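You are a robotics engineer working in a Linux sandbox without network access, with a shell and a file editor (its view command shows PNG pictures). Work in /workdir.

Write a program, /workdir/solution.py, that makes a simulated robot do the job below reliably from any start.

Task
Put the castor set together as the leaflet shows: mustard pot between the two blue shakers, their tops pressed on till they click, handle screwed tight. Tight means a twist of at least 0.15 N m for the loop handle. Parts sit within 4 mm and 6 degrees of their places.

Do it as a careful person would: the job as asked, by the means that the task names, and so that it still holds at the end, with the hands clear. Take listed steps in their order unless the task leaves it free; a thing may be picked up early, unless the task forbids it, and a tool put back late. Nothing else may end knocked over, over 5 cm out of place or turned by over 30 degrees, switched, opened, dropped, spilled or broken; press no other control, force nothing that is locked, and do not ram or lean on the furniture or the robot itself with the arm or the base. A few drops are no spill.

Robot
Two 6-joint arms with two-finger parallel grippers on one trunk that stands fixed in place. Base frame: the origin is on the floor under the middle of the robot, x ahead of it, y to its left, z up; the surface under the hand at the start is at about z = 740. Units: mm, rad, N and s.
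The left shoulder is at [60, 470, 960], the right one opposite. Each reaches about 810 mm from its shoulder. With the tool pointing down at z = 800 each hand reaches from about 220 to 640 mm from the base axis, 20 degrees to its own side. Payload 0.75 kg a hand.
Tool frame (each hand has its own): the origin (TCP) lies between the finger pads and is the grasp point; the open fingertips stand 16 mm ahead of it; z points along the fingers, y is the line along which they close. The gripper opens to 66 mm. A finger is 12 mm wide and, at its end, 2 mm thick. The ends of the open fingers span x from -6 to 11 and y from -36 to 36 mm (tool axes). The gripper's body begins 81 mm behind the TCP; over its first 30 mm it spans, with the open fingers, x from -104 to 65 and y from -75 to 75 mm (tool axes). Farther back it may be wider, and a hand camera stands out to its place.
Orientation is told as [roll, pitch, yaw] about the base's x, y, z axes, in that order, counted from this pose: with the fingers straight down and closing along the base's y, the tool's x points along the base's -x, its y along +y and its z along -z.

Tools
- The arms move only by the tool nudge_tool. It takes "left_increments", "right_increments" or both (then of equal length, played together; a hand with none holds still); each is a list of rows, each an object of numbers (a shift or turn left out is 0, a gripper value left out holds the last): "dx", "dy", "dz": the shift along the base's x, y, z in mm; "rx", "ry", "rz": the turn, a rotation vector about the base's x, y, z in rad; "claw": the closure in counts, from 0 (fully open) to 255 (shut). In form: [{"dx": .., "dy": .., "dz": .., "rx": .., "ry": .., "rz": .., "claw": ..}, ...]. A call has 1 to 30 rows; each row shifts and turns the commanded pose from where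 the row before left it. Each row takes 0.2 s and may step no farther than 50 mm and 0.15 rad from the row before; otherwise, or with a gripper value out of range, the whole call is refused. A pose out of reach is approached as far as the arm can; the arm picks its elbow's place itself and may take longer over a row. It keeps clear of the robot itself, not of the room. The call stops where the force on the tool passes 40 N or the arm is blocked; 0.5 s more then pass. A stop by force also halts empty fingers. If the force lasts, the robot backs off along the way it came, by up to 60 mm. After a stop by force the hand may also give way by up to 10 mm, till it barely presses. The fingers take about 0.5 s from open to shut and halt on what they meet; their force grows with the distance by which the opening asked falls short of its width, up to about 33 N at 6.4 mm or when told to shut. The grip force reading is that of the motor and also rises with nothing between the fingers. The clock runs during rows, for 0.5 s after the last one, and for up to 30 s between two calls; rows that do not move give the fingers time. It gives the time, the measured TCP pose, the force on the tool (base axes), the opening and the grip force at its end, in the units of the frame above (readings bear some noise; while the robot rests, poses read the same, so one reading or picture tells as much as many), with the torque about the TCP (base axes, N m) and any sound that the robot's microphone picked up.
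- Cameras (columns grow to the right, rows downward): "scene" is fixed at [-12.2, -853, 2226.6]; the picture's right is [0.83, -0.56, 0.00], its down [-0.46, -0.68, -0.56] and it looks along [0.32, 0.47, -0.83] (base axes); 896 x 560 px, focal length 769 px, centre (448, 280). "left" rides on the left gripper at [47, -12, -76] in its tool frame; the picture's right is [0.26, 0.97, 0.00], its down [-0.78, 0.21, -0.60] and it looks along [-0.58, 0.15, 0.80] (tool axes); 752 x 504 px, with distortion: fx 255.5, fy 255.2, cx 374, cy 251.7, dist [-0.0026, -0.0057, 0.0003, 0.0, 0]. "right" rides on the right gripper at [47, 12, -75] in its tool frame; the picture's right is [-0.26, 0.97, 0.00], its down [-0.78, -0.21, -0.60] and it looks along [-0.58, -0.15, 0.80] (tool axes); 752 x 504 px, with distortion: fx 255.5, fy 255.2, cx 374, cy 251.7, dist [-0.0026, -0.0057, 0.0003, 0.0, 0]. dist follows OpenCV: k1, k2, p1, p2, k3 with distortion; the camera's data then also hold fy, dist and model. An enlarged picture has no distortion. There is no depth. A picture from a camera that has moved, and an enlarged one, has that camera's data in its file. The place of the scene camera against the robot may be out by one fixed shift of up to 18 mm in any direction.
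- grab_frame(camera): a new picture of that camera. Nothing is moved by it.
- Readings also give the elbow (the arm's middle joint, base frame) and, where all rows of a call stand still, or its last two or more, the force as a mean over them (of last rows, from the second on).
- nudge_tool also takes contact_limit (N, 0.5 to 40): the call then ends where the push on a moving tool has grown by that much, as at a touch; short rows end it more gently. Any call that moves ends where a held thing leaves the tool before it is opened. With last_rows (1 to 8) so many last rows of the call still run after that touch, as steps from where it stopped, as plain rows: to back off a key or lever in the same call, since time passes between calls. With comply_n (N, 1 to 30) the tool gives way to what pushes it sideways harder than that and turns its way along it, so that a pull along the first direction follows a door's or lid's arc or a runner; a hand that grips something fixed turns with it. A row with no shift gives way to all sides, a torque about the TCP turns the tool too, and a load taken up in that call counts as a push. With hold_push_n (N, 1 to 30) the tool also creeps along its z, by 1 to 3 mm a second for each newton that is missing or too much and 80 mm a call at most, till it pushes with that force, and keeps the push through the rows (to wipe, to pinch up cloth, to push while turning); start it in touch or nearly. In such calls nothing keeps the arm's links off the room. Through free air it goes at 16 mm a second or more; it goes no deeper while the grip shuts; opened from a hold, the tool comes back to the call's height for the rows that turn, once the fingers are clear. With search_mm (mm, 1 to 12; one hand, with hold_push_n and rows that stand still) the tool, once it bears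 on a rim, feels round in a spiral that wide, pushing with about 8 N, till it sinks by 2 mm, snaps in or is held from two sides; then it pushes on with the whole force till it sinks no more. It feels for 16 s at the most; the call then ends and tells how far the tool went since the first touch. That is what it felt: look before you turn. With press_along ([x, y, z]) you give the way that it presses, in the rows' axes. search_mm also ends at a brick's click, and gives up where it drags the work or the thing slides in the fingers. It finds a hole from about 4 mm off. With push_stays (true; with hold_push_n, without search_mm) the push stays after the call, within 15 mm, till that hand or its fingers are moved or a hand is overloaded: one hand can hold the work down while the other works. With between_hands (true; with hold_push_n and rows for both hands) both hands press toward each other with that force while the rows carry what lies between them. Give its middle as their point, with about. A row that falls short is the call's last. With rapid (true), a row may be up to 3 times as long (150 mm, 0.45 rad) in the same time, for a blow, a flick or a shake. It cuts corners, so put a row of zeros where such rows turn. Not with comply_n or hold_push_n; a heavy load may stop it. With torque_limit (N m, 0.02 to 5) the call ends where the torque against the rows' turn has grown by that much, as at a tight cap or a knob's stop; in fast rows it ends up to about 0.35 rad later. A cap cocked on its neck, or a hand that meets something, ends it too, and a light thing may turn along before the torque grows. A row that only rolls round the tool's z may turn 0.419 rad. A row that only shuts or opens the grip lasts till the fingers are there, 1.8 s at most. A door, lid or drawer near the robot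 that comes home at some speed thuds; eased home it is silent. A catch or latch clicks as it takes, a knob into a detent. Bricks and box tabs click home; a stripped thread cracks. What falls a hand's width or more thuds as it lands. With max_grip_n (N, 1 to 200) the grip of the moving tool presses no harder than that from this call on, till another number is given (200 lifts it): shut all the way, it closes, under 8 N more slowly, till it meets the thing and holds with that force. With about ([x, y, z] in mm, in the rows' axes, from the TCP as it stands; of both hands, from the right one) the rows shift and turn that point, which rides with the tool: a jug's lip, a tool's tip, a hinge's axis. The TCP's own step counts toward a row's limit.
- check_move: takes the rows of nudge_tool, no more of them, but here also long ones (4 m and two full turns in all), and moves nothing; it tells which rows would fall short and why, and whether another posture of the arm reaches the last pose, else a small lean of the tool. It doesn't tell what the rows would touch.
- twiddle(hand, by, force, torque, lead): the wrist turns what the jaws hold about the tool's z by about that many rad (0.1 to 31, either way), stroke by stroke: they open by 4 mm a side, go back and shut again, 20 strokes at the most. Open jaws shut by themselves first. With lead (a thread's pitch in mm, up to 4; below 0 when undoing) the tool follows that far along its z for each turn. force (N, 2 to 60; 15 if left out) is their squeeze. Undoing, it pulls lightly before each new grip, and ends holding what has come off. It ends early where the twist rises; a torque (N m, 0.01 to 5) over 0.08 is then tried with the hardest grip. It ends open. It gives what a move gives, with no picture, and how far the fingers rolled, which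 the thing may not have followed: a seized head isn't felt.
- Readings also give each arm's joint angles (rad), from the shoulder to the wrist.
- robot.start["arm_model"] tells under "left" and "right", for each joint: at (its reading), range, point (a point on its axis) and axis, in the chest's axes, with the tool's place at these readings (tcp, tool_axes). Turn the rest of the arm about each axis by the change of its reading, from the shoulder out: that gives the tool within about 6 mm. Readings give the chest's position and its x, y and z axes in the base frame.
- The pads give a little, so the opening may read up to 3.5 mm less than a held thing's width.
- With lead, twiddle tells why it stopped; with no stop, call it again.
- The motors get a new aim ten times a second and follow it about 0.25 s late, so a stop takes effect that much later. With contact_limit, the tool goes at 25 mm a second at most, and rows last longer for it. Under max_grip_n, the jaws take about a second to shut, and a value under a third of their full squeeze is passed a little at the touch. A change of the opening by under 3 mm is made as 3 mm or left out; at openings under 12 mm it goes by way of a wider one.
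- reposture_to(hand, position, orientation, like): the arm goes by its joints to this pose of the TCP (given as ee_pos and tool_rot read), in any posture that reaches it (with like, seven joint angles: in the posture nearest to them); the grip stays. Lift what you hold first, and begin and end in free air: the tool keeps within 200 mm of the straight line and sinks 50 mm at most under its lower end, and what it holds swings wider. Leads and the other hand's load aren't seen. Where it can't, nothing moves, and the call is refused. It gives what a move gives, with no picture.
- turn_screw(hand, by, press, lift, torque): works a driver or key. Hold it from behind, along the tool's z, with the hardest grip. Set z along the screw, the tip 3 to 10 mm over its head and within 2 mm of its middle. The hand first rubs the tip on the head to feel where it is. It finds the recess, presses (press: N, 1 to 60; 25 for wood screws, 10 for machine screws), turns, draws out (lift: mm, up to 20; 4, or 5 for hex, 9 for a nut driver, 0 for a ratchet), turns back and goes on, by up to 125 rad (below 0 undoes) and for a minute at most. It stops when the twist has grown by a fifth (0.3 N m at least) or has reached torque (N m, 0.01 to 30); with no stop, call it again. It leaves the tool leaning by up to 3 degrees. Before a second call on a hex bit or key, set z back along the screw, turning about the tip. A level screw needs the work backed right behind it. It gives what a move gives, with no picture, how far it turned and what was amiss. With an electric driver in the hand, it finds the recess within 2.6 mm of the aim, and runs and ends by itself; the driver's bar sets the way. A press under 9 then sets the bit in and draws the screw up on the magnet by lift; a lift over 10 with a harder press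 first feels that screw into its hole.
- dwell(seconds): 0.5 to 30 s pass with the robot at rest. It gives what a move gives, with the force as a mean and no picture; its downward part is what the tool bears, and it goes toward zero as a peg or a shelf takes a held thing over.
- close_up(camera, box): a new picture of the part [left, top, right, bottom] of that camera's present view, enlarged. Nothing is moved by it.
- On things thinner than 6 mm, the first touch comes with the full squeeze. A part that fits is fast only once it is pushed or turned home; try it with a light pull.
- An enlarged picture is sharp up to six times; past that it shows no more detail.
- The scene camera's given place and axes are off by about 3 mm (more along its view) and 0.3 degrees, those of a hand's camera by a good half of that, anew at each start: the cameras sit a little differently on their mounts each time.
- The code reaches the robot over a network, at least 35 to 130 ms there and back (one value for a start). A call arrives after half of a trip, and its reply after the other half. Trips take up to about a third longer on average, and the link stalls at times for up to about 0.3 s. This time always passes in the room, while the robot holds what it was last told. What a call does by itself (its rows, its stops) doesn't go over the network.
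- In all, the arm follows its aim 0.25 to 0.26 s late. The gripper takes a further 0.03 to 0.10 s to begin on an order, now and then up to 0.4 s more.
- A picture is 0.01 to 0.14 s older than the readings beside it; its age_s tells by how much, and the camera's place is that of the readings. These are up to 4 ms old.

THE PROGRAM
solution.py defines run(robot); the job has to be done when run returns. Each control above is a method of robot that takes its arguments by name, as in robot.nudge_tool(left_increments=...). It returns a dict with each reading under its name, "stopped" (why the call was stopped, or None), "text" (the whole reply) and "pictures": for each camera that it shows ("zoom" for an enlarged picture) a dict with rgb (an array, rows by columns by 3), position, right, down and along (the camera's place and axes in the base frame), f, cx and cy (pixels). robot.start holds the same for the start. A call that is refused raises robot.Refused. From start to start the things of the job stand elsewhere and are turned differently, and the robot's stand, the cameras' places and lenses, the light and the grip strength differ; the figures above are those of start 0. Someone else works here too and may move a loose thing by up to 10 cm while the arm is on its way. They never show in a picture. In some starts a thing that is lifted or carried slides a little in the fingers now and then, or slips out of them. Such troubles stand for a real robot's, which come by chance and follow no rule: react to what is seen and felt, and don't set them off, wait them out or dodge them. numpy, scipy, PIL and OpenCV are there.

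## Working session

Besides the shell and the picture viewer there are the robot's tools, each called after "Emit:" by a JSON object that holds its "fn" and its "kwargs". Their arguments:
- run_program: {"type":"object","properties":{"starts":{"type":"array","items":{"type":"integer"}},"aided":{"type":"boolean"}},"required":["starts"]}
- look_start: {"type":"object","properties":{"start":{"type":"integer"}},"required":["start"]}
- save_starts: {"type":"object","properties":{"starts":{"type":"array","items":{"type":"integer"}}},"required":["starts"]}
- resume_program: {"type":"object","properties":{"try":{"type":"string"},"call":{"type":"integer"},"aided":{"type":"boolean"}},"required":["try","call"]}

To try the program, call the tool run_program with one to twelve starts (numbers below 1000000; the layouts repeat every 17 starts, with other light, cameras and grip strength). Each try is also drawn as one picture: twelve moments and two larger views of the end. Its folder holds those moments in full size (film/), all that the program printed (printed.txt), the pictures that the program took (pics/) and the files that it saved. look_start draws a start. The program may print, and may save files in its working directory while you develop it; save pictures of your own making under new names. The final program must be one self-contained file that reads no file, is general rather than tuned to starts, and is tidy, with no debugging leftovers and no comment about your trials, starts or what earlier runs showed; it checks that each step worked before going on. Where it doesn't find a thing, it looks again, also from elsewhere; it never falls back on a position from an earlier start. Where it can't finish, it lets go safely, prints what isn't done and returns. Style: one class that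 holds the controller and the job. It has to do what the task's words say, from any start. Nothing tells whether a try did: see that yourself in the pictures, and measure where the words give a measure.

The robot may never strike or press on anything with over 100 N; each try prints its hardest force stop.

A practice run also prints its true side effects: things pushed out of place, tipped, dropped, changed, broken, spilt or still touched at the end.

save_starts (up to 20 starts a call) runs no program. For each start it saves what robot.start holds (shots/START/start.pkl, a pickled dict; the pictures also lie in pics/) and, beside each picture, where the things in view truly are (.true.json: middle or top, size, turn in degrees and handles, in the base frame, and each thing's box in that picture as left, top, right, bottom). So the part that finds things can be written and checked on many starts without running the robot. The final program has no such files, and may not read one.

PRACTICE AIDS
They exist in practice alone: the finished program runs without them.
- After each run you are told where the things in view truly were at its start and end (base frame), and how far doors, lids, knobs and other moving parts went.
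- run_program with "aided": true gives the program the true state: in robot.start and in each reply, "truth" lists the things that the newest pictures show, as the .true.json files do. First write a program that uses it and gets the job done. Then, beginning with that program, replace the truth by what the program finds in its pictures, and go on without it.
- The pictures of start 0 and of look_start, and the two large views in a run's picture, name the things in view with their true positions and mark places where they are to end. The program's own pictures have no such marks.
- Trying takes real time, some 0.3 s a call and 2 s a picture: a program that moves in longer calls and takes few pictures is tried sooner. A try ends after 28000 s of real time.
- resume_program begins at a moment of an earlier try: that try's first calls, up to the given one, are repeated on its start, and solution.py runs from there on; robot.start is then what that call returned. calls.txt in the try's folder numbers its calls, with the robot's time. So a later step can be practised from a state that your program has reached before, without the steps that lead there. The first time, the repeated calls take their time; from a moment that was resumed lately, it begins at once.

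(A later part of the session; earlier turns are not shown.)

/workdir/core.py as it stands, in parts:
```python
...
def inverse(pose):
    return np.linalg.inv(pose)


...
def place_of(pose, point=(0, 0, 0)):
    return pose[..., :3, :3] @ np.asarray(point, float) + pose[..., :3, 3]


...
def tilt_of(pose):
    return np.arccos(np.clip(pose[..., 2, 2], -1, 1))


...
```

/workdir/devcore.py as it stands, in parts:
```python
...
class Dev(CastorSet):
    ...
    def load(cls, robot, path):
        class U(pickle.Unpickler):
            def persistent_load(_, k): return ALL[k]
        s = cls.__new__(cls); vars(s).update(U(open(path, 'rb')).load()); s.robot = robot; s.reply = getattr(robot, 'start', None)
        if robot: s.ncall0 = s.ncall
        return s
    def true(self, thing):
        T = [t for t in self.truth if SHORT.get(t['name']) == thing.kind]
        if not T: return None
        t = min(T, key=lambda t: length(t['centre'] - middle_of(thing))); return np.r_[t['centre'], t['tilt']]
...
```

View /workdir/runs/032_start15/film.png

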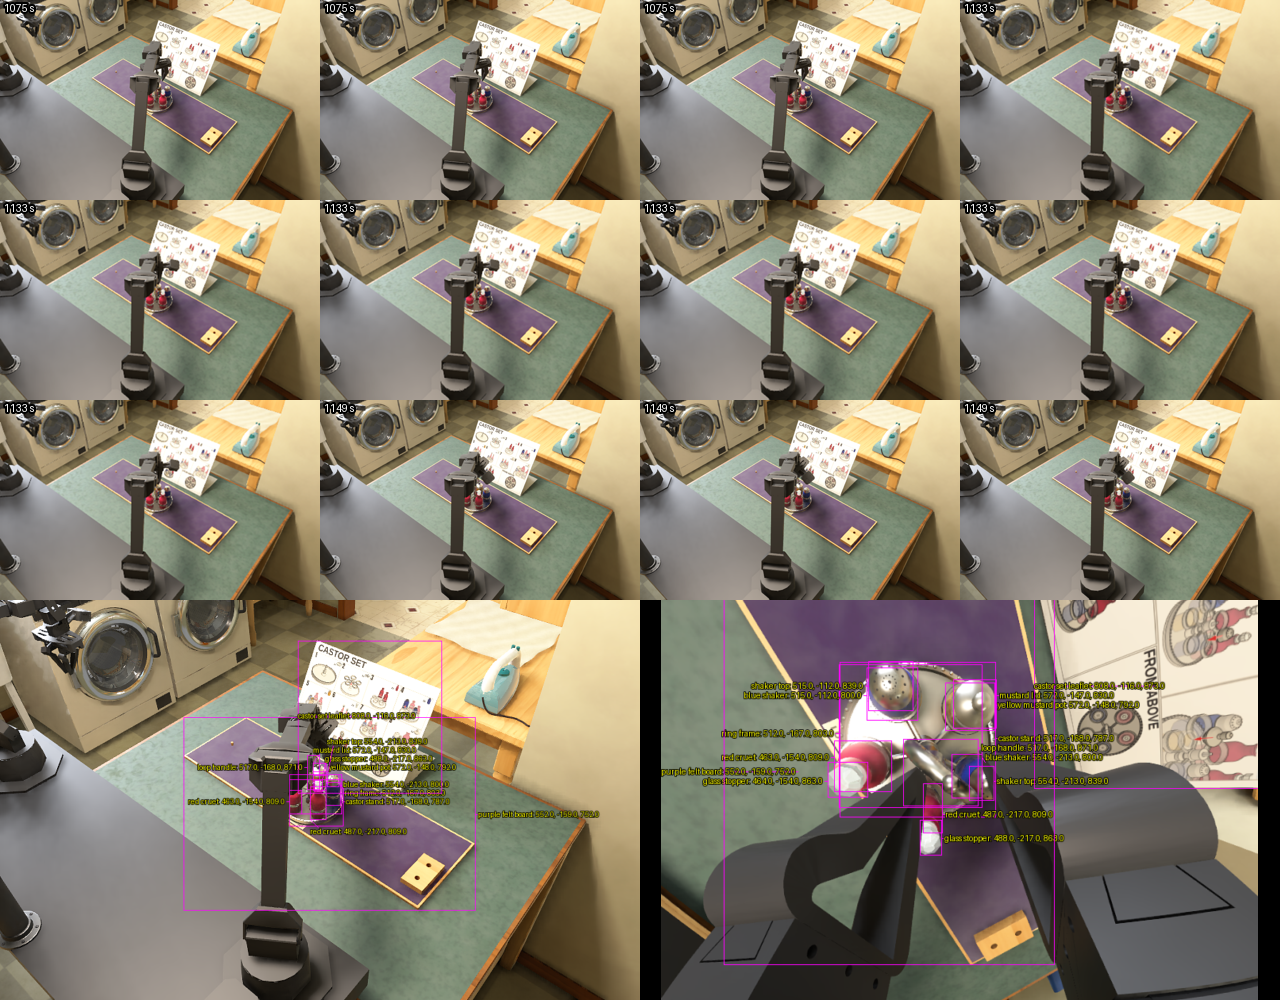

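```bash
cd /workdir && ls shots/3/pics | head -4; python3 - <<'EOF'
import cv2,glob,numpy as np
ims=[cv2.resize(cv2.imread(glob.glob(f'shots/{n}/pics/*scene.png')[0]),(320,200),interpolation=cv2.INTER_AREA) for n in range(16)]
cv2.imwrite('v/a.png',np.vstack([np.hstack(ims[i:i+4]) for i in range(0,16,4)]))
EOF
```

```text
000_left.json
000_left.png
000_left.true.json
000_right.json
```

View /workdir/v/a.png

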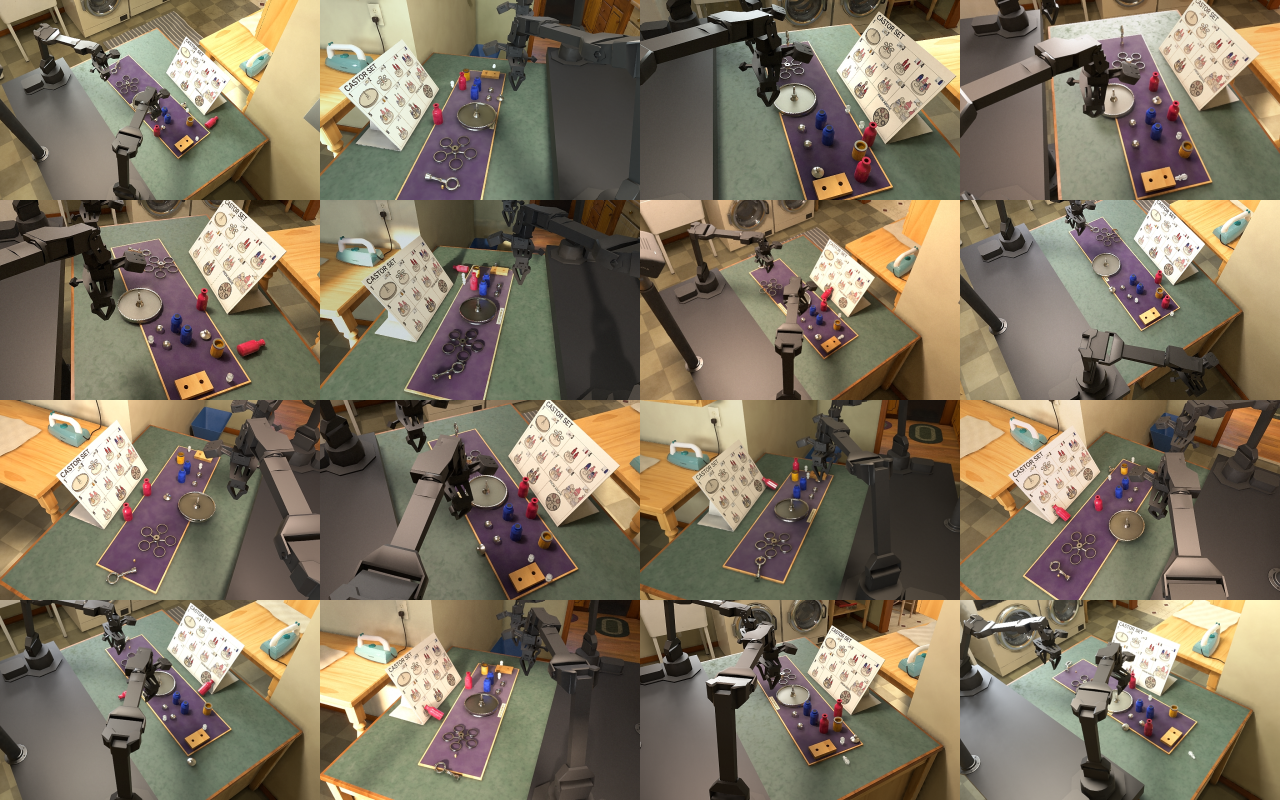

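```bash
cd /workdir && export OMP_NUM_THREADS=1 OPENBLAS_NUM_THREADS=1 && cat > t1.py <<'EOF'
from viz import *
import json
for n in range(17):
    d=Dev.load(None,f'st/det{n}.pkl'); S=[p for p in d.parts if p.kind=='stand'][0]
    T={}
    for f in glob.glob(f'shots/{n}/pics/*.true.json'):
        j=json.load(open(f)); j=j if isinstance(j,list) else next(v for v in j.values() if isinstance(v,list))
        for t in j: T[t['name']]=t
    s=T.get('castor stand'); b=T.get('purple felt board')
    print(n,place_of(inverse(d.room[0].pose)@S.pose),'tilt %.1f'%np.degrees(tilt_of(S.pose)),'cam',place_of(d.scene.pose).round(), {k:v for k,v in s.items() if k in('centre','tilt','z_range','heights')} if s else '')
print(b)
EOF
python3 t1.py
```

```text
0 [  4.7 -41.1   0.1] tilt 0.0 cam [ -15. -857. 2228.] {'centre': [468.0, 8.0, 787.0], 'tilt': 0}
1 [  3.9 -39.3  -0.1] tilt 0.0 cam [ 322.  747. 1382.] {'centre': [484.0, 53.0, 787.0], 'tilt': 0}
2 [ -3.3 -58.5   0.3] tilt 0.0 cam [ 318. -703. 1437.] {'centre': [469.0, -32.0, 787.0], 'tilt': 0}
3 [  15.6 -117.9   -0.6] tilt 0.0 cam [ 341. -658. 1513.] {'centre': [451.0, -59.0, 787.0], 'tilt': 0}
4 [  11.6 -104.4   -0.1] tilt 0.0 cam [ 373. -679. 1468.] {'centre': [459.0, -33.0, 787.0], 'tilt': 0}
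5 [ -0.4 -10.1   0.3] tilt 0.0 cam [ 353.  737. 1398.] {'centre': [499.0, 14.0, 787.0], 'tilt': 0}
6 [ -0.4 -10.2  -0.2] tilt 0.0 cam [-137. -844. 2095.] {'centre': [492.0, 107.0, 787.0], 'tilt': 0}
7 [-42.7 -67.    0.9] tilt 0.0 cam [   5. -808. 2079.] {'centre': [467.0, 93.0, 787.0], 'tilt': 0}
8 [   7.8 -129.1   -0.6] tilt 0.0 cam [ 250.  638. 1574.] {'centre': [403.0, -22.0, 787.0], 'tilt': 0}
9 [  0.  -10.   -0.2] tilt 0.0 cam [ 252. -466. 1551.] {'centre': [535.0, 141.0, 787.0], 'tilt': 0}
10 [ -0.5 -10.1  -0.1] tilt 0.0 cam [ 102. 1043. 1580.] {'centre': [513.0, 27.0, 787.0], 'tilt': 0}
11 [  -0.6 -128.1   -0.7] tilt 0.0 cam [ 185.  498. 1604.] {'centre': [413.0, 50.0, 787.0], 'tilt': 0}
12 [-0.  -9.9 -0.6] tilt 0.0 cam [  -5. -761. 1867.] {'centre': [534.0, 49.0, 787.0], 'tilt': 0}
13 [ -0.5 -10.    0.5] tilt 0.0 cam [ 144.  994. 1596.] {'centre': [506.0, -23.0, 787.0], 'tilt': 0}
14 [ 0.5 -9.8 -0.6] tilt 0.0 cam [  32. -920. 1624.] {'centre': [531.0, 75.0, 787.0], 'tilt': 0}
15 [ 17.4 -34.9  -0.2] tilt 0.0 cam [-286. -871. 1809.] {'centre': [516.0, -177.0, 787.0], 'tilt': 0}
16 [ 2.9 58.9 -0.4] tilt 0.0 cam [ 225.  681. 1352.] {'centre': [546.0, -65.0, 787.0], 'tilt': 0}
{'name': 'purple felt board', 'centre': [487.0, -66.0, 752.0], 'size': [840.0, 260.0, 25.0], 'yaw': -86.0, 'tilt': 0, 'foot_top_z': [740.0, 765.0], 'box': [-25, 13, 583, 288]}
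```

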